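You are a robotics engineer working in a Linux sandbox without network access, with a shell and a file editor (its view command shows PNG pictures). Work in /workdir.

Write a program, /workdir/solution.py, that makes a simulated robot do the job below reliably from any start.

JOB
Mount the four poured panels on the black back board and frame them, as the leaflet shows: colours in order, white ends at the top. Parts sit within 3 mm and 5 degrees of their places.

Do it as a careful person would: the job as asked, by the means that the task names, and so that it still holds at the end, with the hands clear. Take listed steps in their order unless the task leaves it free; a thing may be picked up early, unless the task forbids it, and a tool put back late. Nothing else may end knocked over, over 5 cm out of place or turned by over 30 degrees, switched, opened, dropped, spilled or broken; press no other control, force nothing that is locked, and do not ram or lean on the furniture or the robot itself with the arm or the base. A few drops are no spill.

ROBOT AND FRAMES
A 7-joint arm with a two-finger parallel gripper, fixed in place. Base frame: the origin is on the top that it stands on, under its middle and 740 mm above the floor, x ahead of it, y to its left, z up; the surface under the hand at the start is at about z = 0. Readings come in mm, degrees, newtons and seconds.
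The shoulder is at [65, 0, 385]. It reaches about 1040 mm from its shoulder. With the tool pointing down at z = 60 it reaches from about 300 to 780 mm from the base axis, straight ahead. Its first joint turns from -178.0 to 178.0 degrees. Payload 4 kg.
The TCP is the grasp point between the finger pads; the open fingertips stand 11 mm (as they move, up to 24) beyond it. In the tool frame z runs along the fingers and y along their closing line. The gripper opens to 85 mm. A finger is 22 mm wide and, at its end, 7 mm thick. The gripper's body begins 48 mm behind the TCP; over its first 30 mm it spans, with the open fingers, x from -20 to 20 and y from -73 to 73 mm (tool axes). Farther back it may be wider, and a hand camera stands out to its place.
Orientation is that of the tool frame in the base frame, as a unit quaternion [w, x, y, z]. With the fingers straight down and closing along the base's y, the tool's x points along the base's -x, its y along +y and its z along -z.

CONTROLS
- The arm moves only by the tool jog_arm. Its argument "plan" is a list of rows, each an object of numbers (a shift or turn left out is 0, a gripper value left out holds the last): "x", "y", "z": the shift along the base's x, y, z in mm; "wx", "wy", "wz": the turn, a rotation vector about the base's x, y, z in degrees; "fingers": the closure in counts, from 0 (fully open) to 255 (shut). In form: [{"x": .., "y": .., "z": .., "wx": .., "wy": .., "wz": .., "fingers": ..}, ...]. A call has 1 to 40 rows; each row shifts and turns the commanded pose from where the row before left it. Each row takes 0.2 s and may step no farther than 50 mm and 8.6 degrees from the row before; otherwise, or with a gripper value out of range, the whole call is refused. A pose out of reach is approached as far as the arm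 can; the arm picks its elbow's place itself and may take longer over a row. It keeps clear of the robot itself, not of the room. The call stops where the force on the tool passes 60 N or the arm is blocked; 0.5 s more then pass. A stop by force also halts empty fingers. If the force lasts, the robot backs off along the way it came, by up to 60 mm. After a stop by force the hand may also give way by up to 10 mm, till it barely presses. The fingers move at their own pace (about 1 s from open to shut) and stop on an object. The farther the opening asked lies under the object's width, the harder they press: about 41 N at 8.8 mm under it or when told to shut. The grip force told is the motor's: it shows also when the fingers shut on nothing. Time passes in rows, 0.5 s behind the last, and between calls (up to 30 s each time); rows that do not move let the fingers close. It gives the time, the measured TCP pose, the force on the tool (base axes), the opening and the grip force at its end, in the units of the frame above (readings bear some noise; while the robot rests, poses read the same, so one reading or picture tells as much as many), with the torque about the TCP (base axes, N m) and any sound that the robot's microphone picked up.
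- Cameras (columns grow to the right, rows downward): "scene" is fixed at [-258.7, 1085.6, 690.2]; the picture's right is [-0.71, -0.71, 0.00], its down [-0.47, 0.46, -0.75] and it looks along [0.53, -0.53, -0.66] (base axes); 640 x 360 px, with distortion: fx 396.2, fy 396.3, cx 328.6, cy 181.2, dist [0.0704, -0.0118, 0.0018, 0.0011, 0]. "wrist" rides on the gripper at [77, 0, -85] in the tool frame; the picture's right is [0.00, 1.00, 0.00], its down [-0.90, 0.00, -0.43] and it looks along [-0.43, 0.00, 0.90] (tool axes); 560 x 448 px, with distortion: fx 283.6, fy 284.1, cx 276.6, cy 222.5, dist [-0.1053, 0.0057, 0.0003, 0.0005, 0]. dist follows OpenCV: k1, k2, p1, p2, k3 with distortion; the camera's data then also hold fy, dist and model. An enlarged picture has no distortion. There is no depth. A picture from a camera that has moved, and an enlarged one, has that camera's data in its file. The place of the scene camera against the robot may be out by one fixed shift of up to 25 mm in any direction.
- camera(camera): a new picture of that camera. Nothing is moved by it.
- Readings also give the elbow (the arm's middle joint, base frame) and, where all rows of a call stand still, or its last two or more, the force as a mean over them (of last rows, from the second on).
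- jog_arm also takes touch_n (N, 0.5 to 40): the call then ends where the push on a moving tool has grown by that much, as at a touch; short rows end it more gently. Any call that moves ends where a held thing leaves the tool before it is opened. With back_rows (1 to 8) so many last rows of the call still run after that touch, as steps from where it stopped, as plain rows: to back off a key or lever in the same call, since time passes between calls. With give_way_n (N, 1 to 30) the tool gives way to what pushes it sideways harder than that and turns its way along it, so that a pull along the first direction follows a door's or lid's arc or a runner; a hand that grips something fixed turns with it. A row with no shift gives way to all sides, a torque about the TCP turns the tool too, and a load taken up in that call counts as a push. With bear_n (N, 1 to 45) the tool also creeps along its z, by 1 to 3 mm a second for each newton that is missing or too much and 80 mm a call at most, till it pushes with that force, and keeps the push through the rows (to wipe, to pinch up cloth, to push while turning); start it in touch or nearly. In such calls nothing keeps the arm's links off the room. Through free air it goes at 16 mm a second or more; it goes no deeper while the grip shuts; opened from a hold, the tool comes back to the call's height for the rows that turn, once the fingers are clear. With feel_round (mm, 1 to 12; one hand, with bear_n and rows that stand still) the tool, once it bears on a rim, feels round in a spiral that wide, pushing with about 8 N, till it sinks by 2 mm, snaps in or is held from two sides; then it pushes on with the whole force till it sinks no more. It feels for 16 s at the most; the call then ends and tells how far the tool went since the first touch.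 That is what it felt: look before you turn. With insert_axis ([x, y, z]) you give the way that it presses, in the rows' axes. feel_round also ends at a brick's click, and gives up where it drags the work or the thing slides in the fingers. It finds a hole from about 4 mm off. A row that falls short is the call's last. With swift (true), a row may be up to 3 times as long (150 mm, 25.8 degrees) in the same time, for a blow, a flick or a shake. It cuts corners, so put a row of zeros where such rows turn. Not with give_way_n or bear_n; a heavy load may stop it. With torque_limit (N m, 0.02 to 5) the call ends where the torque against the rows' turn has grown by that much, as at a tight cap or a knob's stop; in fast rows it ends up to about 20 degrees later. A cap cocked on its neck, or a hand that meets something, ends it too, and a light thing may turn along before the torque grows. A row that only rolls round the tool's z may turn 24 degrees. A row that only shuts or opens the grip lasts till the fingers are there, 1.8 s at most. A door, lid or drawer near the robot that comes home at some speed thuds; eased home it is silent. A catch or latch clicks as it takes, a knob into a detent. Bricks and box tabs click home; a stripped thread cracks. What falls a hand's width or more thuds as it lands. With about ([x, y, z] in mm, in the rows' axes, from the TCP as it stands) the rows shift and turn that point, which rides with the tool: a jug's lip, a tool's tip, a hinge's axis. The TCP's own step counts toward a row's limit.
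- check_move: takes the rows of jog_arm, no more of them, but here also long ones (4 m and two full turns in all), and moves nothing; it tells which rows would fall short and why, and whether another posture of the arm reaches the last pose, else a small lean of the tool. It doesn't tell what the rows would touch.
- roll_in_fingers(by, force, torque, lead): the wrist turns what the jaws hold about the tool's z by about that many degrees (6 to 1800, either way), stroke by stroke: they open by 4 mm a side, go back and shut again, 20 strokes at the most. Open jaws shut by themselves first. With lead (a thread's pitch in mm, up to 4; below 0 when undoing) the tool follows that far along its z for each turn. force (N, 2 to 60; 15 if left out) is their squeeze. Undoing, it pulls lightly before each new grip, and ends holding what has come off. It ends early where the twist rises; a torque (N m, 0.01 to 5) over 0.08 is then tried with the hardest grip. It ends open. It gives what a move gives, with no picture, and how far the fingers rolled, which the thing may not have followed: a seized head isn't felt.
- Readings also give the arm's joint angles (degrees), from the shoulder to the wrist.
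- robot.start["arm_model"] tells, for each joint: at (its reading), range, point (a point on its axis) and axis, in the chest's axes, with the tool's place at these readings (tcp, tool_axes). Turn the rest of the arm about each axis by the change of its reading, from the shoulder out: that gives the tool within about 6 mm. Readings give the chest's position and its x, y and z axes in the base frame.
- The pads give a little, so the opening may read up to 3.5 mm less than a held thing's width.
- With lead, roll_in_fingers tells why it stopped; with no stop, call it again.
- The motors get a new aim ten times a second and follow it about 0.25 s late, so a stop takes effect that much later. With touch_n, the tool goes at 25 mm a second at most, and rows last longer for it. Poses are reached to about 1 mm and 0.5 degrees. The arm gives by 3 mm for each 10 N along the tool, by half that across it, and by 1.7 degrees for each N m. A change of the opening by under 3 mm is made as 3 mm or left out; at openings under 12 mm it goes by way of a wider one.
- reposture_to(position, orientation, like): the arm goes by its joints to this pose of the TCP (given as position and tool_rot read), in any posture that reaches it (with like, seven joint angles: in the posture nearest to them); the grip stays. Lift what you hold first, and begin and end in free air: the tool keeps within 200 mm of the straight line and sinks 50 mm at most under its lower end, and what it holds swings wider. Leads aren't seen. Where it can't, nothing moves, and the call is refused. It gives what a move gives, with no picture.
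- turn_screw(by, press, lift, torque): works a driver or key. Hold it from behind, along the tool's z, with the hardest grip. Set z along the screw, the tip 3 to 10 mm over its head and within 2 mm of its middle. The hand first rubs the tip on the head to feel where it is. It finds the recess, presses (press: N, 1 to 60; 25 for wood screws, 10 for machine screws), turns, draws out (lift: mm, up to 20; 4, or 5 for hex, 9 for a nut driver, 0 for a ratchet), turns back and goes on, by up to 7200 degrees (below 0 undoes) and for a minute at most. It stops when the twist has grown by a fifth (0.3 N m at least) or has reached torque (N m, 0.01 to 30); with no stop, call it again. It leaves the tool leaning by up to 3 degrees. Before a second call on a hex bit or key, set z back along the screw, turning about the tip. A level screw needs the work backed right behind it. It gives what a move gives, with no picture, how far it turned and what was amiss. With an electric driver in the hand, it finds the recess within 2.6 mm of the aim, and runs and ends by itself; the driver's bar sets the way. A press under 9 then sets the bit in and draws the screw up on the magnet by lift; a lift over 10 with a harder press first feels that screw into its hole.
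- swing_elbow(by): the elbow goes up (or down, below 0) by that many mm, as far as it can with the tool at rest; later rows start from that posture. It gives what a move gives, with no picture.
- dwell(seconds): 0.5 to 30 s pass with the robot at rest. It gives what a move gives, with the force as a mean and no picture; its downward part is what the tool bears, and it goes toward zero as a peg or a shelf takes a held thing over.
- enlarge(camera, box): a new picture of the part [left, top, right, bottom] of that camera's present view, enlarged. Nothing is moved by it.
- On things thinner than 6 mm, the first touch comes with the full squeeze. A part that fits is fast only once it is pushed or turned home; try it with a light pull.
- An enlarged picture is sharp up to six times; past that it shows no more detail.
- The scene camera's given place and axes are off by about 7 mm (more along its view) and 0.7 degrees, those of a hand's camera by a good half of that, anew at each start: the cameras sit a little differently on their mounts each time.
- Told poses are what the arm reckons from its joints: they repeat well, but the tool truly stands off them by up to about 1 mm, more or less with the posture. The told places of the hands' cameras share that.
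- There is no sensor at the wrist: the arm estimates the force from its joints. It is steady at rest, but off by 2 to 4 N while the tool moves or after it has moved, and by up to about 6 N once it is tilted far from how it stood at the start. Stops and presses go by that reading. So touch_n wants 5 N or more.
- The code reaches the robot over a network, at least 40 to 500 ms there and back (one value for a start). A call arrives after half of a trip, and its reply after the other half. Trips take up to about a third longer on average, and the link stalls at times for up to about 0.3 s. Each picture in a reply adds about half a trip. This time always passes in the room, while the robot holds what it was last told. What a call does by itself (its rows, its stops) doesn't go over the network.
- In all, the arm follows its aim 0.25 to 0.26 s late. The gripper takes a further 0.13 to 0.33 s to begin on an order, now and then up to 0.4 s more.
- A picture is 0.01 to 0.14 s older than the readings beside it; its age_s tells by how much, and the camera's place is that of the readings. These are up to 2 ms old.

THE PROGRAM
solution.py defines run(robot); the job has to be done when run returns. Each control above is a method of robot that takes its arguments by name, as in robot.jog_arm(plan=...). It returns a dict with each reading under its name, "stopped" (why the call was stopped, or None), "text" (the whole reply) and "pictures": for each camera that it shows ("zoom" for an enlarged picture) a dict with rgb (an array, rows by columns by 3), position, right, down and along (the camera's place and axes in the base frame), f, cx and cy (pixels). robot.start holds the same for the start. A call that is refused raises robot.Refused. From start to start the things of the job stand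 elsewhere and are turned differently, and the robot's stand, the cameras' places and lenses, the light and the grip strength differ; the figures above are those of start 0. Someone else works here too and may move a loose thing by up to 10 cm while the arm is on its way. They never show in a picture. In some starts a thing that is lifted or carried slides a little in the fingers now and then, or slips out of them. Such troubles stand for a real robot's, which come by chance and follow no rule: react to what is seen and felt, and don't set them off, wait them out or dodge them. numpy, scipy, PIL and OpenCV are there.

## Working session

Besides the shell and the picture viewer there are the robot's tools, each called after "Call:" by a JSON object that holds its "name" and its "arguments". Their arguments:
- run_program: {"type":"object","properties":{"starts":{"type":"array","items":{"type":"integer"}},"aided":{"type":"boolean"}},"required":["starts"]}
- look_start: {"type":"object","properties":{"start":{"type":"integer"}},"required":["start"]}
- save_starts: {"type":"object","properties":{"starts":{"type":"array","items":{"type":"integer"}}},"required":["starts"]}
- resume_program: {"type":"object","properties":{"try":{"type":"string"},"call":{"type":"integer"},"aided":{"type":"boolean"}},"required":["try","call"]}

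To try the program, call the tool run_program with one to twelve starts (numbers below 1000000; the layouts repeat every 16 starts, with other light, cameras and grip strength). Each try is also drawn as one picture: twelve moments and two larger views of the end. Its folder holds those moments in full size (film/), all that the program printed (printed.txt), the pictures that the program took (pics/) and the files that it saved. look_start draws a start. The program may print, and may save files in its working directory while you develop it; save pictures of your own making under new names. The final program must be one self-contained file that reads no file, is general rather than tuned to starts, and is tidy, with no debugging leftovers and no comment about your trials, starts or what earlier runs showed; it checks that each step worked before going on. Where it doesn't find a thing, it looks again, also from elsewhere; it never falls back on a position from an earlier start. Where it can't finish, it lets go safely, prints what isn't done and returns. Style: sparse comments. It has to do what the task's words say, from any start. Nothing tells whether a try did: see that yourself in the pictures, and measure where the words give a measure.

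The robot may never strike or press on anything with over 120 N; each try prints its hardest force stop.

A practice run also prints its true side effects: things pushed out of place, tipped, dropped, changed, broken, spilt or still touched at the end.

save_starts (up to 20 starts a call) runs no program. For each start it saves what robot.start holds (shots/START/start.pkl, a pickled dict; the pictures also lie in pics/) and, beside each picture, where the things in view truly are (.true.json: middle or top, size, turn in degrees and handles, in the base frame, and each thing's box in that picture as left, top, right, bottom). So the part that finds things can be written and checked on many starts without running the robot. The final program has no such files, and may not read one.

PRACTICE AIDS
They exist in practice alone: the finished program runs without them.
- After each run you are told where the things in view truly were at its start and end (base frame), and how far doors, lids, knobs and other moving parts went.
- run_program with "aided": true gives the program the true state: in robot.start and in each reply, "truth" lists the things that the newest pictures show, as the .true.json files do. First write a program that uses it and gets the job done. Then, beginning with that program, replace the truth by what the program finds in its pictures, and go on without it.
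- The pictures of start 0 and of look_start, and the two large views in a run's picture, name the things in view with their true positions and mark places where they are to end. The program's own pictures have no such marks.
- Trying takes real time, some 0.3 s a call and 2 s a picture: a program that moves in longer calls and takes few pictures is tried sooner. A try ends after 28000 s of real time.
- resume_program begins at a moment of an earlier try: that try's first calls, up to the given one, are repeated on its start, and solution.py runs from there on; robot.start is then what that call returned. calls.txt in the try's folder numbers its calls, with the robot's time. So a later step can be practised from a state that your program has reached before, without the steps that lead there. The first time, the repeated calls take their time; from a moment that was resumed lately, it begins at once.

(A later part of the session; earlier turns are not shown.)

```bash
cd /workdir && sed -n 420,700p v.py
```

```text
    rows = []
    for index, view in enumerate(views):
        mid, half, weight = model(view, T)
        if len(mid):
            row = edge_peaks(view, apply(T, mid), half @ T[:3, :3].T, reach)
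            rows.append(dict(row, mid=mid, half=half, weight=weight, view=np.full(len(mid), index)))
    return {key: np.concatenate([row[key] for row in rows]) for key in rows[0]} if rows else None


def match(evidence, moved, spread):
    """For each segment the likeliest edge's offset, and the trust in it."""
    sigma = np.maximum(spread, .7 / evidence['scale'])[:, None]
    odds = evidence['strength'] * np.exp(-.5 * ((evidence['offset'] - moved[:, None]) / sigma) ** 2)
    total = odds.sum(1)
    sharp = odds ** 2 + 1e-30
    return (sharp * evidence['offset']).sum(1) / sharp.sum(1), total / (total + .25)


def fit(model, T, views, leeway, spreads=(3., 1.5, .7, .3)):
    """Move a model onto the edges in the views. `leeway` bounds each of its six freedoms."""
    stiffness = np.diag(1 / np.square(leeway, dtype=float))
    prior, evidence = T, None
    for spread in spreads:
        evidence = measure(model, T, views, 2.5 * spread + .5)
        if evidence is None:
            break
        d = evidence['direction'] @ T[:3, :3]
        J = np.hstack([d, np.radians(np.cross(evidence['mid'], d))])
        noise = np.maximum(.5 * spread + .1, .5 / evidence['scale'])
        pull, step = untwist(inv(T) @ prior), np.zeros(6)
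        for _ in range(5):
            target, trust = match(evidence, J @ step, spread)
            JW = J.T * (trust * evidence['weight'] / noise ** 2)
            step = np.linalg.solve(JW @ J + stiffness, JW @ target + stiffness @ pull)
        T = T @ twist(step)
        evidence['target'], evidence['trust'] = match(evidence, J @ step, spread)
        miss = abs(evidence['offset'] - (J @ step)[:, None]) / np.maximum(.5, 1.2 / evidence['scale'])[:, None]
        evidence['hit'] = (evidence['strength'] * ramp(miss, 1.5, .5)).max(1)
    return T, evidence


def share(evidence, chosen=True):
    """The share of the chosen segments that lie on an edge."""
    if evidence is None:
        return 0.
    weight = evidence['weight'] * chosen
    return float(weight @ evidence['hit'] / (weight.sum() + .5))


def best_fit(fits):
    return max(fits, key=lambda result: share(result[1]))


def solid_model(solid, others=(), outline_only=False):
    def model(view, T):
        mid, half, weight = solid.edges(T, view.eye, outline_only)
        seen = view.sees(apply(T, mid), others)
        return mid[seen], half[seen], weight[seen]
    return model


def board_model(mounted=()):
    """The board's outline, the pegs' rims and the parts on it, given as (kind, pose on the board)."""
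    turn = np.radians(np.arange(0, 360, 45))
    ring = np.c_[np.cos(turn), np.sin(turn), 0 * turn]
    rims = (PEGS[:, None] + ring * PEG_RADIUS + [0, 0, PEG_TOP - 1]).reshape(-1, 3)
    tangents = np.tile(ring[:, [1, 0, 2]] * [-.5, .5, 0], (len(PEGS), 1))

    def model(view, T):
        bodies = [(SOLIDS[kind], T @ place) for kind, place in mounted]
        mid, half, weight = BOARD.edges(T, view.eye, outline_only=True)
        for kind, place in mounted:  # under a rail, the board's edge is easily taken for the rail's
            weight = weight * (SOLIDS[kind].distance(place, mid) > BOARD_THICK + 1)
        groups = [(mid, half, weight, bodies), (rims, tangents, np.full(len(rims), .6), bodies)]
        for i, (kind, place) in enumerate(mounted):
            mid, half, weight = SOLIDS[kind].edges(T @ place, view.eye, outline_only=True)
            groups.append((apply(place, mid), half @ place[:3, :3].T, .2 * weight, bodies[:i] + bodies[i + 1:]))
        seen = np.concatenate([view.sees(apply(T, group[0]), group[3]) for group in groups])
        return [np.concatenate([group[k] for group in groups])[seen] for k in range(3)]
    return model


def on_pegs(evidence):
    return norm(evidence['half']) < 1


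def calibrate(views, fits):
    """The camera's true mount and the board's pose that explain all views of the board."""
    mount, T = np.eye(4), level(fits[-1][0])
    for _ in range(2):
        def residuals(v):
            rows = [v[:6] / [6, 6, 6, 1, 1, 1]]
            for view, (_, e) in zip(views, fits):
                view.set_mount(twist(v[:6]))
                u = view.project(apply(T @ pose(v[6], v[7], 0, v[8]), e['mid']))
                error = ((u - e['at']) * e['normal']).sum(1) / e['scale'] - e['target']
                rows.append(error * np.sqrt(e['trust'] * e['weight']) / .3)
            return np.concatenate(rows)

        solution = least_squares(residuals, np.r_[untwist(mount), 0, 0, 0], loss='soft_l1')
        v = solution.x
        error = .3 * np.median(abs(residuals(v)))
        mount, T = twist(v[:6]), T @ pose(v[6], v[7], 0, v[8])
        fits = [fit(board_model(), T, [view], [1, 1, 1, .3, .3, .3], (.7, .3)) for view in views]
    return mount, T, error


# ---------------------------------------------------------------- parts in pictures

def surface_points(kind, T, view):
    """Points on the faces that the view sees; of a panel's poured face only the painted stretch."""
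    length, width, height = size(kind)
    xs = np.linspace(-.38 * length, .38 * length, 15)
    eye = apply(inv(T), view.eye)
    faces = []
    for axis, extent, other in ((2, height, width), (1, width, height)):
        side = np.sign(eye[axis])
        if abs(eye[axis]) - extent / 2 > .25 * norm(eye):
            painted = xs[xs < 12] if kind in COLOURS and axis == 2 and side > 0 else xs
            across = np.linspace(-.3 * other, .3 * other, 5)
            flat = [side * extent / 2]
            faces.append(grid(painted, across, flat) if axis == 2 else grid(painted, flat, across))
    points = apply(T, np.vstack(faces)) if faces else np.zeros((0, 3))
    return points[view.sees(points)]


def colour_share(kind, T, views, points=None):
    values = []
    for view in views:
        at = surface_points(kind, T, view) if points is None else apply(T, points)
        at = at[view.sees(at)]
        if len(at):
            values.append(likeness(kind, *view.tones(at)[1:]))
    return float(np.concatenate(values).mean()) if values else 0.


def at_ends(evidence):
    return abs(evidence['half'][:, 0]) < .9 * norm(evidence['half'])


def end_to_end(evidence):
    """From 0 to 1: how well the sides and the ends of a part lie on edges in the first view."""
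    if evidence is None:
        return 0.
    ends, chosen = at_ends(evidence), evidence['view'] == 0
    return .6 * share(evidence, chosen & ~ends) + .4 * share(evidence, chosen & ends)


def grade(kind, T, views, evidence):
    """From 0 to 1: how well a fitted part agrees with the pictures in its edges, ends and colour."""
    if evidence is None:
        return 0.
    ends = [share(evidence, at_ends(evidence) & (side * evidence['mid'][:, 0] > 0)) for side in (-1, 1)]
    value = .5 * share(evidence, ~at_ends(evidence)) + .15 * max(ends) + .35 * min(ends)
    value *= ramp(colour_share(kind, T, views), *((-.05, .2) if kind in COLOURS else (0, .5)))
    if kind in COLOURS and abs(T[2, 2]) > .5:
        up = np.sign(T[2, 2])
        painted = colour_share(kind, T, views, grid([48, 52, 56, 60], [-12, -6, 0, 6, 12], [8 * up]))
        value *= 1 - .7 * (painted if up > 0 else 1 - painted)
    return float(value)


def quarter_turns(T):
    """By how many quarter turns a part is rolled about its length."""
    return round(np.degrees(np.arctan2(T[2, 1], T[2, 2])) / 90) % 4


def section(kind, T):
    """Width and height of a part as it lies."""
    return size(kind)[1:][::-1 if quarter_turns(T) % 2 else 1]


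def lies_flat(T):
    return slope(T @ pose(roll=-90 * quarter_turns(T))) < 1


def rolled(leeway, turns):
    """A leeway for an upright part, in the axes of one that is rolled by so many quarter turns."""
    return np.take(leeway, [0, 2, 1, 3, 5, 4] if turns % 2 else range(6))


def leeway_of(T, flat):
    return rolled((15, 15, .7, .1, .1, 10), quarter_turns(T)) if flat else (15, 15, 10, 8, 8, 10)


def fit_part(kind, guesses, views, others, flat, enough=.8):
    """The best (grade, pose) reached from these guesses."""
    model = solid_model(SOLIDS[kind], others)
    results = []
    for guess in guesses:
        T, evidence = fit(model, guess, views, leeway_of(guess, flat))
        results.append((grade(kind, T, views, evidence), T))
        if results[-1][0] > enough:
            break
    for _, guess in sorted(results, key=first, reverse=True)[:3]:
        T, evidence = fit(model, guess, views, leeway_of(guess, flat), (1.5, .7, .3))
        results.append((grade(kind, T, views, evidence), T))
    return max(results, key=first)


def at_height(T, eye, z):
    """The same guess, moved along the line of sight to another height."""
    ray = T[:3, 3] - eye
    return shifted(T, ray * (z - T[2, 3]) / ray[2])


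def flat_guesses(kind, T, eye, floor, rolls):
    guesses = []
    for roll, x in grid(rolls, [0, 6, -6] + [-22] * (kind in COLOURS and any(rolls))):
        for flip in (0,) if kind in COLOURS or abs(roll) == 90 else (0, 180):
            rest = floor + section(kind, pose(roll=roll))[1] / 2
            guesses.append(at_height(pose(*T[:3, 3], heading(T)), eye, rest) @ pose(x, yaw=flip, roll=roll))
    return guesses


def tilted_guesses(kind, T, eye):
    guesses = []
    for floor, pitch in ((5, 0), (20, 0), (30, 0), (6, 3), (6, -3), (14, 7), (14, -7), (22, 12), (22, -12)):
        for roll in (0, 16, -16) if kind in COLOURS else (0, 25, -25, 90, -90):
            base = at_height(pose(*T[:3, 3], heading(T)), eye, floor + section(kind, pose(roll=roll))[1] / 2)
            for flip in (0,) if kind in COLOURS or abs(roll) == 90 else (0, 180):
                guesses.append(base @ pose(pitch=pitch) @ pose(yaw=flip, roll=roll))
    return guesses


def identify(kind, guess, views, others=(), thorough=True):
    """Grade and pose of the part near a guess. Flat and upright goes first unless the pictures say otherwise."""
    def lying(near, rolls):
        on_tray, on_table = (fit_part(kind, flat_guesses(kind, near, eye, floor, rolls), views, others, True)
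                             for floor in (TRAY_TOP, 0))
        return on_table if on_table[0] > on_tray[0] + (.03 if thorough else .1) else on_tray

    eye = views[0].eye
    value, T = lying(guess, [0])
    if value > (.8 if thorough else .6):
        return value, T
    free, U = fit_part(kind, [guess, T] + tilted_guesses(kind, guess, eye) * thorough, views, others, False)
    if thorough:
        rolls = [0] if kind in COLOURS else [0, 180]
        slid = [U @ pose(x, roll=roll) for x, roll in grid([0, -8, 8, -16, 16, -26, 26], rolls)]
        free, U = max((free, U), fit_part(kind, slid, views, others, False), key=first)
    rivals = [(value, T), (free - .1, U), lying(U, [0])]
    for near in (guess, U)[:1 + thorough]:
        tumbled, V = lying(near, [90, -90, 180] if kind in COLOURS else [90, -90])
        rivals.append((tumbled - .05, V))
    return max(rivals, key=first)


def holes(kind, T):
    return apply(T, grid([-HOLE_X[kind], HOLE_X[kind]], [0], [-size(kind)[2] / 2]))


def hole_darkness(kind, T, view):
    """How much darker than the face beside them the holes look; None if the view does not show them."""
    centres = holes(kind, T)
    rays = view.eye - centres
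    centres = centres[(rays @ -T[:3, 2] / norm(rays) > .25) & view.sees(centres)]
    if not len(centres):
        return None
    inside, beside = ((view.tones(centres[:, None] + grid(xs, [-1, 0, 1], [0]) @ T[:3, :3].T)[0]).mean(1)
                      for xs in ([-1.5, 0, 1.5], [-10, -7, 7, 10]))
    return (beside - inside).min()


def holes_down(kind, T, views):
    """Of the two poses that a part's shape leaves open, the one that agrees with where its holes are seen."""
    def support(U):
        seen = [darkness for darkness in (hole_darkness(kind, U, view) for view in views) if darkness is not None]
        log('holes', seen)  #DEV
        return max(seen) - .15 if seen else 0

    return max(T, T @ pose(pitch=180), key=support)
```

```bash
cd /workdir && sed -n 1,520p r.py
```

```text
# ---------------------------------------------------------------- moving the arm

UPPER_ARM, FOREARM, HAND_LENGTH = 421., 314., 309.5
FOREARM_BALLS = grid(np.linspace(-FOREARM, -70, 4), [0], [0], [55])
NEAR, FAR = 275., 703.  # distances from shoulder to wrist at which the arm tracks well


class Trouble(Exception):
    """A step did not work; the part in question has to be looked for anew."""


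def tool_pose(position, turn, lean=(0., 0.)):
    return twist(np.r_[position, lean, 0]) @ pose(yaw=turn, roll=180)


def turn_of(T):
    """The heading that the tool's x would have with its lean taken out."""
    return np.degrees(np.arctan2(T[1, 0] + T[0, 1], T[0, 0] - T[1, 1]))


def difference(A, B):
    """Shift and turn from pose A to pose B, in the base axes."""
    return np.r_[B[:3, 3] - A[:3, 3], untwist(B @ inv(A))[3:]]


class Arm:
    def __init__(self, robot):
        self.robot = robot
        joints = robot.start['arm_model']['point']
        self.shoulder = np.add(robot.start['chest position'], [*joints[0][:2], joints[1][2]])
        self.blocked = []  # where the wrist was when the arm met something
        self.read(robot.start)

    def read(self, reply):
        self.tool = np.eye(4)
        self.tool[:3, :3] = Rotation.from_quat(np.roll(reply['tool_rot'], -1)).as_matrix()
        self.tool[:3, 3] = reply['position']
        self.width, self.joints, self.elbow = reply['width'], reply['joint angles'], reply['elbow']
        return reply['stopped']

    def wrist(self, T):
        return T[:3, 3] - HAND_LENGTH * T[:3, 2] - self.shoulder

    def bearing(self, point):
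        return np.degrees(np.arctan2(point[1] - self.shoulder[1], point[0] - self.shoulder[0]))

    def slack(self, T):
        """How far the wrist is inside its good range."""
        stretch = norm(self.wrist(T))
        return min(FAR - stretch, stretch - NEAR)

    def drawn_in(self, T, limit):
        """The pose moved level toward the robot until the wrist is no farther than this from the shoulder."""
        wrist = self.wrist(T)
        allowed = np.sqrt(max(limit ** 2 - wrist[2] ** 2, 1))
        return shifted(T, wrist * [-1, -1, 0] * max(0, 1 - allowed / norm(wrist[:2])))

    def roll(self, T):
        return wrap(turn_of(T) - self.bearing(self.wrist(T) + self.shoulder))

    def forearm(self, T):
        """A pose at the wrist with its x along the forearm, for the elbow up."""
        w = self.wrist(T)
        stretch, at = norm(w), w + self.shoulder
        corner = np.arccos(np.clip((stretch ** 2 + FOREARM ** 2 - UPPER_ARM ** 2) / (2 * stretch * FOREARM), -1, 1))
        return pose(*at, self.bearing(at), np.degrees(corner - np.arcsin(w[2] / stretch)))

    def bend(self, T):
        """The angle between forearm and tool; below zero where the wrist would have to flip."""
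        along, aside, up = T[:3, 2] @ self.forearm(T)[:3, :3]
        return np.degrees(np.arccos(along)) * np.sign(.2 * abs(aside) - up)

    def splay(self, T):
        """How far the forearm has to twist to bend the wrist toward the tool."""
        _, aside, up = T[:3, 2] @ self.forearm(T)[:3, :3]
        return np.degrees(np.arctan2(abs(aside), -up))

    def path(self, goal, step, bulge=np.zeros(3), window=(0., 1.)):
        """Poses on the way to a goal; the wrist takes the way round that keeps it off its end stops."""
        start = self.tool
        wound = self.joints[6] + wrap(self.roll(start) - self.joints[6])
        yaw = self.roll(goal) - wound
        yaw += wrap(turn_of(goal) - turn_of(start) - yaw)
        rest = untwist(inv(start) @ pose(yaw=-yaw) @ goal)[3:]
        shift = goal[:3, 3] - start[:3, 3]
        count = int(max((norm(shift) + 2 * norm(bulge)) / step, (abs(yaw) / np.ptp(window) + norm(rest)) / 8)) + 1
        limit = max(FAR, norm(self.wrist(start)), norm(self.wrist(goal)))
        poses = []
        for s in np.arange(1, count + 1) / count:
            T = pose(yaw=yaw * ramp(s, *window)) @ start @ twist(np.r_[0, 0, 0, rest * s])
            T[:3, 3] = start[:3, 3] + shift * s + bulge * min(1, 1.6 * np.sin(np.pi * s))
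            poses.append(self.drawn_in(T, limit))
        return poses

    def jog(self, rows, **options):
        """Run rows; tell whether a touch ended them."""
        for start in range(0, len(rows), 40):
            stopped = self.read(self.robot.jog_arm(plan=rows[start:start + 40], **options))
            if stopped and 'touch_n' in options and 'as much as was asked' in stopped:
                return True
            if stopped and 'something outside' in stopped:
                self.blocked.append(self.wrist(self.tool))
            if stopped:
                raise Trouble(stopped)
        return False

    def follow(self, poses, step, **options):
        rows = []
        for A, B in zip([self.tool, *poses], poses):
            d = difference(A, B)
            count = int(max(norm(d[:3]) / min(49, 1.5 * step), norm(d[3:]) / 8.5)) + 1
            rows += [dict(zip(('x', 'y', 'z', 'wx', 'wy', 'wz'), map(float, d / count)))] * count
        return self.jog(rows + [{}], **options)

    def glide(self, goal, step=25., **options):
        return self.follow(self.path(goal, step), step, **options)

    def lift(self, by, step=20.):
        self.glide(shifted(self.tool, (0, 0, by)), step)

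    def sway(self):
        """How far the elbow is from its highest place."""
        return norm(self.elbow - apply(self.forearm(self.tool), [-FOREARM, 0, 0]))

    def raise_elbow(self):
        if self.sway() > 35:
            self.read(self.robot.swing_elbow(by=300))

    def is_twisted(self):
        return self.joints[5] < -10 or abs(self.joints[4]) > 90 or abs(self.joints[2]) > 80

    def straighten(self):
        """Go back to the usual posture, with the elbow up and the hand upright."""
        bearing = self.bearing(self.tool[:3, 3])
        T = tool_pose(self.shoulder + 500 * pose(yaw=bearing)[:3, 0], bearing)
        turn = np.roll(Rotation.from_matrix(T[:3, :3]).as_quat(), 1)
        self.read(self.robot.reposture_to(position=T[:3, 3].tolist(), orientation=turn.tolist(),
                                          like=[float(bearing), 25, 0, 75, 0, 80, 0]))

    def open_to(self, width):
        self.jog([{'fingers': int(np.clip(round((85.2 - width) / .335), 0, 255))}])


# ---------------------------------------------------------------- the job

Part = namedtuple('Part', 'kind pose')
Grasp = namedtuple('Grasp', 'hold opening purpose cost')  # `hold` is the tool's pose on the part

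# In the leaflet's order. The board's y points to the top of the picture.
SLOTS = [Part(kind, pose(x, 0, BOARD_THICK + 8, 90)) for kind, x in zip(COLOURS, (-84, -28, 28, 84))]
SLOTS += [Part('long', pose(yaw=yaw) @ pose(0, 87, BOARD_THICK + 11)) for yaw in (0, 180)]
SLOTS += [Part('short', pose(yaw=yaw) @ pose(0, 127, BOARD_THICK + 11)) for yaw in (90, -90)]
PEG_LENGTH = PEG_TOP - BOARD_THICK
HOVER = PEG_LENGTH + 6.5  # clears the pegs even if the part has sunk in the fingers


def corners(kind, T):
    return apply(T, SOLIDS[kind].corners)


def bottom(kind, T):
    return corners(kind, T)[:, 2].min()


def overlap(a, b):
    return min(SOLIDS[p.kind].distance(p.pose, q.pose[:3, 3]) for p, q in ((a, b), (b, a))) < 1


def seated(kind, T, place):
    """Whether a part's holes are down over the pegs of this place."""
    miss = holes(kind, T) - holes(kind, place)
    return norm(miss[:, :2]).max() < 4.5 and miss[:, 2].max() < 4


def way_out(tool):
    """The level direction in which a leaning hand backs away."""
    return -tool[:3, 2] * [1, 1, 0] / norm(tool[:2, 2])


def pad_axis(grip):
    """Which of a held part's axes runs from pad to pad."""
    return 1 + np.argmax(abs(grip[1, 1:3]))


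def squared(grip, width):
    """The grip once the pads have turned and centred the part."""
    across = grip[:3, pad_axis(grip)]
    axis = np.cross(across, [0, np.sign(across[1]), 0])
    pads = pose(z=finger_reach(width) - 6)
    T = pads @ twist(np.r_[0, 0, 0, np.degrees(axis / np.sinc(np.arcsin(norm(axis)) / np.pi))]) @ inv(pads) @ grip
    return shifted(T, (0, -T[1, 3], 0))


def locate_board(view, centre, radius, cell=4., rise=.01):
    """The pose of the board-like thing whose outline fits best, or None."""
    fits = [fit(solid_model(BOARD, outline_only=True), guess, [view], [20, 20, rise, .01, .01, 10], (8, 5, 3, 2, 1))
            for guess in spot_board(view, centre, radius, cell) if norm(guess[:2, 3]) > 280]
    T, evidence = best_fit(fits) if fits else (None, None)
    log('locate_board', [(U[:2, 3], round(heading(U)), round(share(e), 2)) for U, e in fits][:2])  #DEV
    return level(T) if share(evidence) > .5 else None


def board_grey(view, board):
    points = apply(board, grid(range(-110, 111, 10), range(-70, 71, 10), [BOARD_THICK]))
    points = points[view.sees(points)]
    return tuple(view.grey + np.median(view.tones(points)[1:], axis=1)) if len(points) else view.grey


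class Job:
    def __init__(self, robot):
        self.robot, self.arm = robot, Arm(robot)
        self.optics = {camera: (np.eye(4), (0., 0.)) for camera in ('scene', 'wrist')}  # mount and colour cast
        self.board, self.trays = None, []
        self.leaflet, self.leaflet_score = None, 0.
        self.loose = []  # poses in the base frame
        self.mounted = []  # poses on the board
        self.held = None  # pose in the tool frame
        self.sighted = None  # the held part's pose in the wrist camera's frame
        self.failed_grasps = []
        self.last_seen, self.board_lost = None, False

    # ------------------------------------------------------------ pictures

    def view(self, camera='wrist', box=None):
        if box is None:
            picture = self.robot.camera(camera=camera)['pictures'][camera]
        else:
            picture = self.robot.enlarge(camera=camera, box=box)['pictures']['zoom']
        blockers = [(solid, self.arm.tool) for solid in hand_solids(round(self.arm.width))]
        if camera == 'wrist' and self.leaflet is not None:
            blockers.append((LEAFLET, self.leaflet))
        return View(picture, *self.optics[camera], blockers)

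    def look_at(self, point, distance, roll=0., aside=0.):
        """Bring the wrist camera over a point, or as near to that as the reach and the surroundings allow."""
        inward = np.zeros(3)
        if self.leaflet is not None:
            inward = (self.board[:3, 3] + 100 * self.leaflet[:3, 0] - point) * [1, 1, 0]
        options = []
        for back in (0, 50, 100, 160):
            aim = point + inward * back / max(norm(inward), 160)
            bearing = self.arm.bearing(aim)
            for turn, lean, nearer in grid([roll, 0], range(0, 51, 5), [0, 40, 80]):
                T = tool_pose(np.zeros(3), bearing + turn, -lean * pose(yaw=bearing)[:2, 1])
                T[:3, 3] = aim - T[:3, :3] @ (CAMERA + [0, aside, 0] + (distance - nearer) * np.array([-.17, 0, .985]))
                lacking = max(0, -self.margin(T)) + max(0, 100 - T[2, 3]) + max(0, self.astray(T[:3, 3]) - 30) / 3
                options.append((.7 * back + abs(turn - roll) + lean + nearer / 2 + 8 * lacking, T))
        self.travel(min(options, key=first)[1])
        return self.view()

    # ------------------------------------------------------------ keeping clear

    def on_board(self):
        return [Part(kind, self.board @ place) for kind, place in self.mounted]

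    def in_hand(self):
        return Part(self.held.kind, self.arm.tool @ self.held.pose)

    def bodies(self):
        return [(SOLIDS[kind], T) for kind, T in self.on_board() + self.loose]

    def supports(self):
        return [(TRAY, T) for T in self.trays] + [(BOARD, self.board)]

    def astray(self, point):
        """How far a point lies outside the trays and the board."""
        if len(self.trays) < 2:
            return 0.
        return min(solid.distance(T, [*point[:2], 5]) for solid, T in self.supports())

    def is_open_table(self, point):
        """Whether a part can lie here: near the trays or the board, and not under the leaflet."""
        return self.astray(point) < 130 and self.off_leaflet(point) > 12

    def off_leaflet(self, points):
        return np.inf if self.leaflet is None else LEAFLET.distance(self.leaflet, points)

    def gap(self, T, balls):
        return (self.off_leaflet(apply(T, balls[:, :3])) - balls[:, 3]).min()

    def room(self, T, load=None):
        """How much room a tool pose leaves to the leaflet, to the robot itself and to what the arm has met."""
        wrist = self.arm.wrist(T)
        room = [norm(wrist) - NEAR, self.gap(T, HAND_BALLS) - 18, self.gap(self.arm.forearm(T), FOREARM_BALLS) - 18]
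        if load:
            room.append(np.min(self.off_leaflet(corners(load.kind, T @ load.pose))) - 25)
        return min(room + [norm(wrist - at) - 50 for at in self.arm.blocked])

    def margin(self, T, load=None):
        return min(self.room(T, load), self.arm.slack(T))

    def clearance(self, points):
        """The points' least distance from the table and from all that lies on it."""
        things = self.bodies() + self.supports()
        if BOARD.distance(self.board, points).min() < 20:
            things += [(PEG, self.board @ pose(*at)) for at in PEGS]
        return min(points[:, 2].min(), *(solid.distance(T, points).min() for solid, T in things))

    def travel(self, goal):
        """Go to a pose by the shortest way that keeps the hand and its load off the leaflet, and the wrist bent."""
        step = 28. if self.held else 40.
        away = np.zeros(3) if self.leaflet is None else self.leaflet[:3, 0]
        wanted = min(0, self.room(self.arm.tool, self.held), max(-14, self.room(goal, self.held))) - 8
        least_bend = min(10, self.arm.bend(self.arm.tool), self.arm.bend(goal)) - 5
        detours = sorted(grid([0, 35, 70, 120, 190], [0, 60, 130, 220]), key=lambda d: d @ [1, 3 if self.held else .6])
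        ways = []
        for (out, rise), window in itertools.product(detours, ((0, 1), (0, .55), (.45, 1), (.3, .7))):
            poses = self.arm.path(goal, step, out * away + [0, 0, rise], window)
            cramped = max(0, wanted - min(self.room(T, self.held) for T in poses))
            flipped = max(0, least_bend - min(map(self.arm.bend, poses)))
            ways.append((5 * cramped + min(flipped, 10) + .03 * len(ways), cramped, poses))
            hows[id(poses)] = out, rise, window, cramped, flipped  #DEV
            if cramped == flipped == 0:
                break
        _, cramped, poses = min(ways, key=first)
        log('travel', hows[id(poses)])  #DEV
        if cramped > 8:
            raise Trouble('there is no way past the leaflet')
        while poses:
            count = self.elbow_range(poses)
            self.arm.follow(poses[:count], step)
            poses = poses[count:]
        if norm(goal[:3, 3] - self.arm.tool[:3, 3]) > 25:
            raise Trouble('the arm fell short')
        if goal[2, 3] < 150:
            self.elbow_range([shifted(goal, (0, 0, 25 - goal[2, 3]))])

    def elbow_range(self, poses):
        """How many of these poses the arm can take before its elbow, which sways as the hand turns, is put back up."""
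        def count():
            sways = self.arm.sway() + np.array([norm(difference(self.arm.tool, T)[3:]) for T in poses])
            gaps = np.array([self.gap(self.arm.forearm(T), FOREARM_BALLS) for T in poses])
            return int(np.cumprod(sways < 1.5 * gaps).sum())

        if count() < min(4, len(poses)):
            self.arm.raise_elbow()
        return max(4, count())

    def carrying_height(self):
        return max([PEG_TOP] + [corners(*part)[:, 2].max() for part in self.on_board() + self.loose]) + 10

    def rise(self, height):
        if self.arm.tool[2, 3] < height - 5:
            goal = shifted(self.arm.tool, (0, 0, height - self.arm.tool[2, 3]))
            self.arm.glide(self.arm.drawn_in(goal, FAR + 12), 35.)

    # ------------------------------------------------------------ the board and its surroundings

    def get_bearings(self):
        """Find the board, calibrate the cameras on it and note where the trays and the leaflet stand."""
        scenes = [self.view('scene')]
        self.rise(310)
        for bearing in (None, 45, 10, 80):
            if bearing is None:
                guess = locate_board(scenes[0], (400, 330), 520, 5.)
            else:
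                point = self.arm.shoulder * [1, 1, 0] + 520 * pose(yaw=bearing)[:3, 0]
                guess = locate_board(self.look_at(point, 440), point, 300, rise=10)
                scenes.append(self.view('scene'))
            if guess is not None:
                self.board = guess
                self.read_scenes(scenes)
                if self.calibrate(scenes):
                    break
        else:
            raise Trouble('the back board was not found')
        # The board has no mark: its top is the side toward the leaflet or, if it lies crosswise, the reader's left.
        if self.leaflet is not None and (self.leaflet @ pose(yaw=45))[:2, 0] @ self.board[:2, 1] > 0:
            self.board = self.board @ pose(yaw=180)
        log('board', self.board[:2, 3], heading(self.board), 'mount', untwist(self.optics['wrist'][0]), 'grey', self.optics['wrist'][1])  #DEV

    def read_scenes(self, scenes):
        """Set the scene camera right by the board, then place the leaflet and the trays, which the arm may hide."""
        for scene in scenes:
            seen = locate_board(scene, self.board[:2, 3], 220, 5.)
            if seen is not None and norm(difference(self.board, self.same_way_up(seen)) * [1, 1, 1, 0, 0, 10]) < 120:
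                mount = inv(scene.told) @ shifted(scene.pose, self.board[:3, 3] - seen[:3, 3])
                self.optics['scene'] = mount, board_grey(scene, seen)
                break
        self.leaflet_score, self.trays, guesses = 0., [], []
        for scene in scenes:
            mount, scene.grey = self.optics['scene']
            scene.set_mount(mount)
            self.watch_leaflet(scene)
            guesses += spot_trays(scene, self.board[:2, 3], 500)
        for value, T in sorted(guesses, key=first, reverse=True):
            if value > .45 and len(self.trays) < 2 and all(norm(T[:2, 3] - U[:2, 3]) > 220 for U in self.trays):
                self.trays.append(T)
        log('trays', [T[:2, 3] for T in self.trays])  #DEV

    def watch_leaflet(self, scene):
        """Keep the clearest sighting of the leaflet, unless it has plainly moved."""
        score, T, stayed = spot_leaflet(scene, self.board, self.leaflet if self.leaflet_score else None)
        log('leaflet %.2f stayed %.2f best %.2f' % (score, stayed, self.leaflet_score), T[:2, 3], heading(T))  #DEV
        if score > max(.13, min(self.leaflet_score, stayed + .06)):
            self.leaflet, self.leaflet_score = T, score

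    def calibrate(self, scenes):
        """Work out the wrist camera's true mount from views of the board; tell whether they agree."""
        side = np.sign(self.arm.joints[6]) or 1
        self.optics['wrist'] = np.eye(4), (0., 0.)
        views, fits, error = [], [], 0.
        for distance, roll, aside in ((380, 100, 0), (360, 0, 120), (360, 0, -120), (290, -90, 0), (250, 0, 0)):
            view = self.look_at(self.board[:3, 3], distance, roll * side, aside)
            seen = locate_board(view, self.board[:2, 3], 280, 3., rise=10)
            if seen is None and not views:
                return False
            guesses = [self.board] * bool(views) + ([] if seen is None else [self.same_way_up(seen)])
            view = self.view(box=view.box(np.vstack([apply(T, BOARD.corners) for T in guesses]), 12))
            T, evidence = best_fit(
                fit(board_model(), shifted(guess, (0, 0, z)), [view], [10, 10, 10, 2, 2, 3], (5, 3, 2, 1, .5, .3))
                for guess in guesses for z in (0, -8, 8))
            log('cal view', share(evidence), untwist(inv(self.board) @ T))  #DEV
            if evidence is not None and share(evidence, on_pegs(evidence)) > .5:
                views.append(view)
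                fits.append((T, evidence))
                mount, self.board, error = calibrate(views, fits)
                self.optics['wrist'] = mount, board_grey(view, self.board)
                log('cal error', error, untwist(mount))  #DEV
                if len(views) in (1, 3):
                    scenes.append(self.view('scene'))
                    self.read_scenes(scenes)
        return len(views) > 3 and error < .25

    def same_way_up(self, T):
        return T if T[:2, 0] @ self.board[:2, 0] > 0 else T @ pose(yaw=180)

    def fit_board(self, view, guesses=()):
        """The board as this view shows it, near its known pose or one of the guesses."""
        model, leeway = board_model(self.mounted), [4, 4, .5, .1, .1, 2]
        T, evidence = fit(model, self.board, [view], leeway, (2., 1., .5, .3))
        if share(evidence) < .75:
            T, evidence = best_fit([(T, evidence)] + [fit(model, guess, [view], leeway, (6., 4., 2., 1., .5, .3))
                                                      for guess in (self.board, *guesses)])
        log('fit_board', untwist(inv(self.board) @ T), 'share %.2f' % share(evidence))  #DEV
        self.board_lost = share(evidence) < .55
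        if self.board_lost:
            raise Trouble('the back board is not where it was')
        self.board = level(T)
        return T

    def find_board_again(self):
        centre = self.board[:3, 3]
        for distance, roll in ((380, 0), (430, 60), (430, -60)):
            view = self.look_at(centre, distance, roll)
            seen = locate_board(view, centre, 320, 3.)
            guesses = [] if seen is None else [self.same_way_up(seen)]
            for kind, place in self.mounted[:len(COLOURS)]:
                for _, guess in spot_parts(view, kind, centre, 300, count=1):
                    guesses.append(level(identify(kind, guess, [view], thorough=False)[1] @ inv(place)))
            with suppress(Trouble):
                return self.fit_board(view, guesses)
        raise Trouble('the back board was not found again')

    # ------------------------------------------------------------ finding loose parts

    def missing(self, kind):
        return sum(slot.kind == kind for slot in SLOTS) - sum(part.kind == kind for part in self.mounted)

    def take_stock(self, view, centre, wanted=None):
        """Bring the list of loose parts up to date with what a view shows around a point."""
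        found = []
        frame = [(SOLIDS[kind], T) for kind, T in self.on_board() if kind not in COLOURS]
        for kind in filter(self.missing, SOLIDS):
            for _, guess in spot_parts(view, kind, centre, 250, 2 if kind in COLOURS else 5, frame):
                if kind == wanted or not any(overlap(Part(kind, guess), part) for part in self.on_board()):
                    value, T = identify(kind, guess, [view], thorough=kind == wanted)
                    if T[2, 3] > 0 and self.is_open_table(T[:3, 3]):
                        found.append((value + .1 * (kind == wanted), Part(kind, T)))
        log('stock', [(p.kind, round(v, 2), p.pose[:3, 3].round()) for v, p in found if v > .25])  #DEV
        found = [part for value, part in sorted(found, key=first, reverse=True) if value > .4]
        found += [part for part in self.loose
                  if norm(part.pose[:2, 3] - centre[:2]) > 150 or not view.sees(corners(*part)).all()]
        self.loose = []
        for part in found:
            lacking = sum(other.kind == part.kind for other in self.loose) < self.missing(part.kind)
            if lacking and not any(overlap(part, other) for other in self.loose + self.on_board()):
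                self.loose.append(part)

    def survey(self, point, wanted=None):
        """Look over a place for parts, and confirm, drop or add the tray that stands there."""
        point = np.r_[point[:2], 15.]
        view = self.look_at(point, 380)
        self.take_stock(view, point, wanted)
        known = [T for T in self.trays if norm(T[:2, 3] - point[:2]) < 100]
        self.trays = [T for T in self.trays if norm(T[:2, 3] - point[:2]) >= 100]
        if len(self.trays) < 2:
            model = solid_model(TRAY, self.bodies(), outline_only=True)
            T, evidence = best_fit(fit(model, guess, [view], (20, 20, .5, .1, .1, 10), (8, 5, 3, 2, 1))
                                   for guess in known + [T for _, T in spot_trays(view, point, 300)[:1]])
            log('tray', T[:2, 3], share(evidence))  #DEV
            if share(evidence) > .45 and all(norm(T[:2, 3] - U[:2, 3]) > 220 for U in self.trays + [self.board]):
                self.trays.append(level(T))

    def survey_trays(self):
        for tray in sorted(self.trays, key=lambda T: self.arm.bearing(T[:3, 3])):
            self.survey(tray[:3, 3])

    def hiding_places(self):
        yield from [] if self.last_seen is None else [self.last_seen]
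        yield from sorted((T[:3, 3] for T in self.trays), key=lambda point: norm(point - self.arm.tool[:3, 3]))
        yield self.board[:3, 3]
        for angle in range(0, 360, 45):
            point = self.board[:3, 3] + 300 * pose(yaw=angle)[:3, 0]
            if 300 < norm((point - self.arm.shoulder)[:2]) < 860 and self.is_open_table(point):
                yield point

    def nearest(self, kind, point):
        parts = [part for part in self.loose if part.kind == kind]
        return min(parts, key=lambda part: norm(part.pose[:2, 3] - point[:2]), default=None)

    def forget(self, part):
        self.loose = [other for other in self.loose if other is not part]

    def examine(self, part):
        """The part as close views show it, with those views; None if it is not there."""
        kind = part.kind
        for distance in (340, 400) if kind == 'long' else (280, 340):
```

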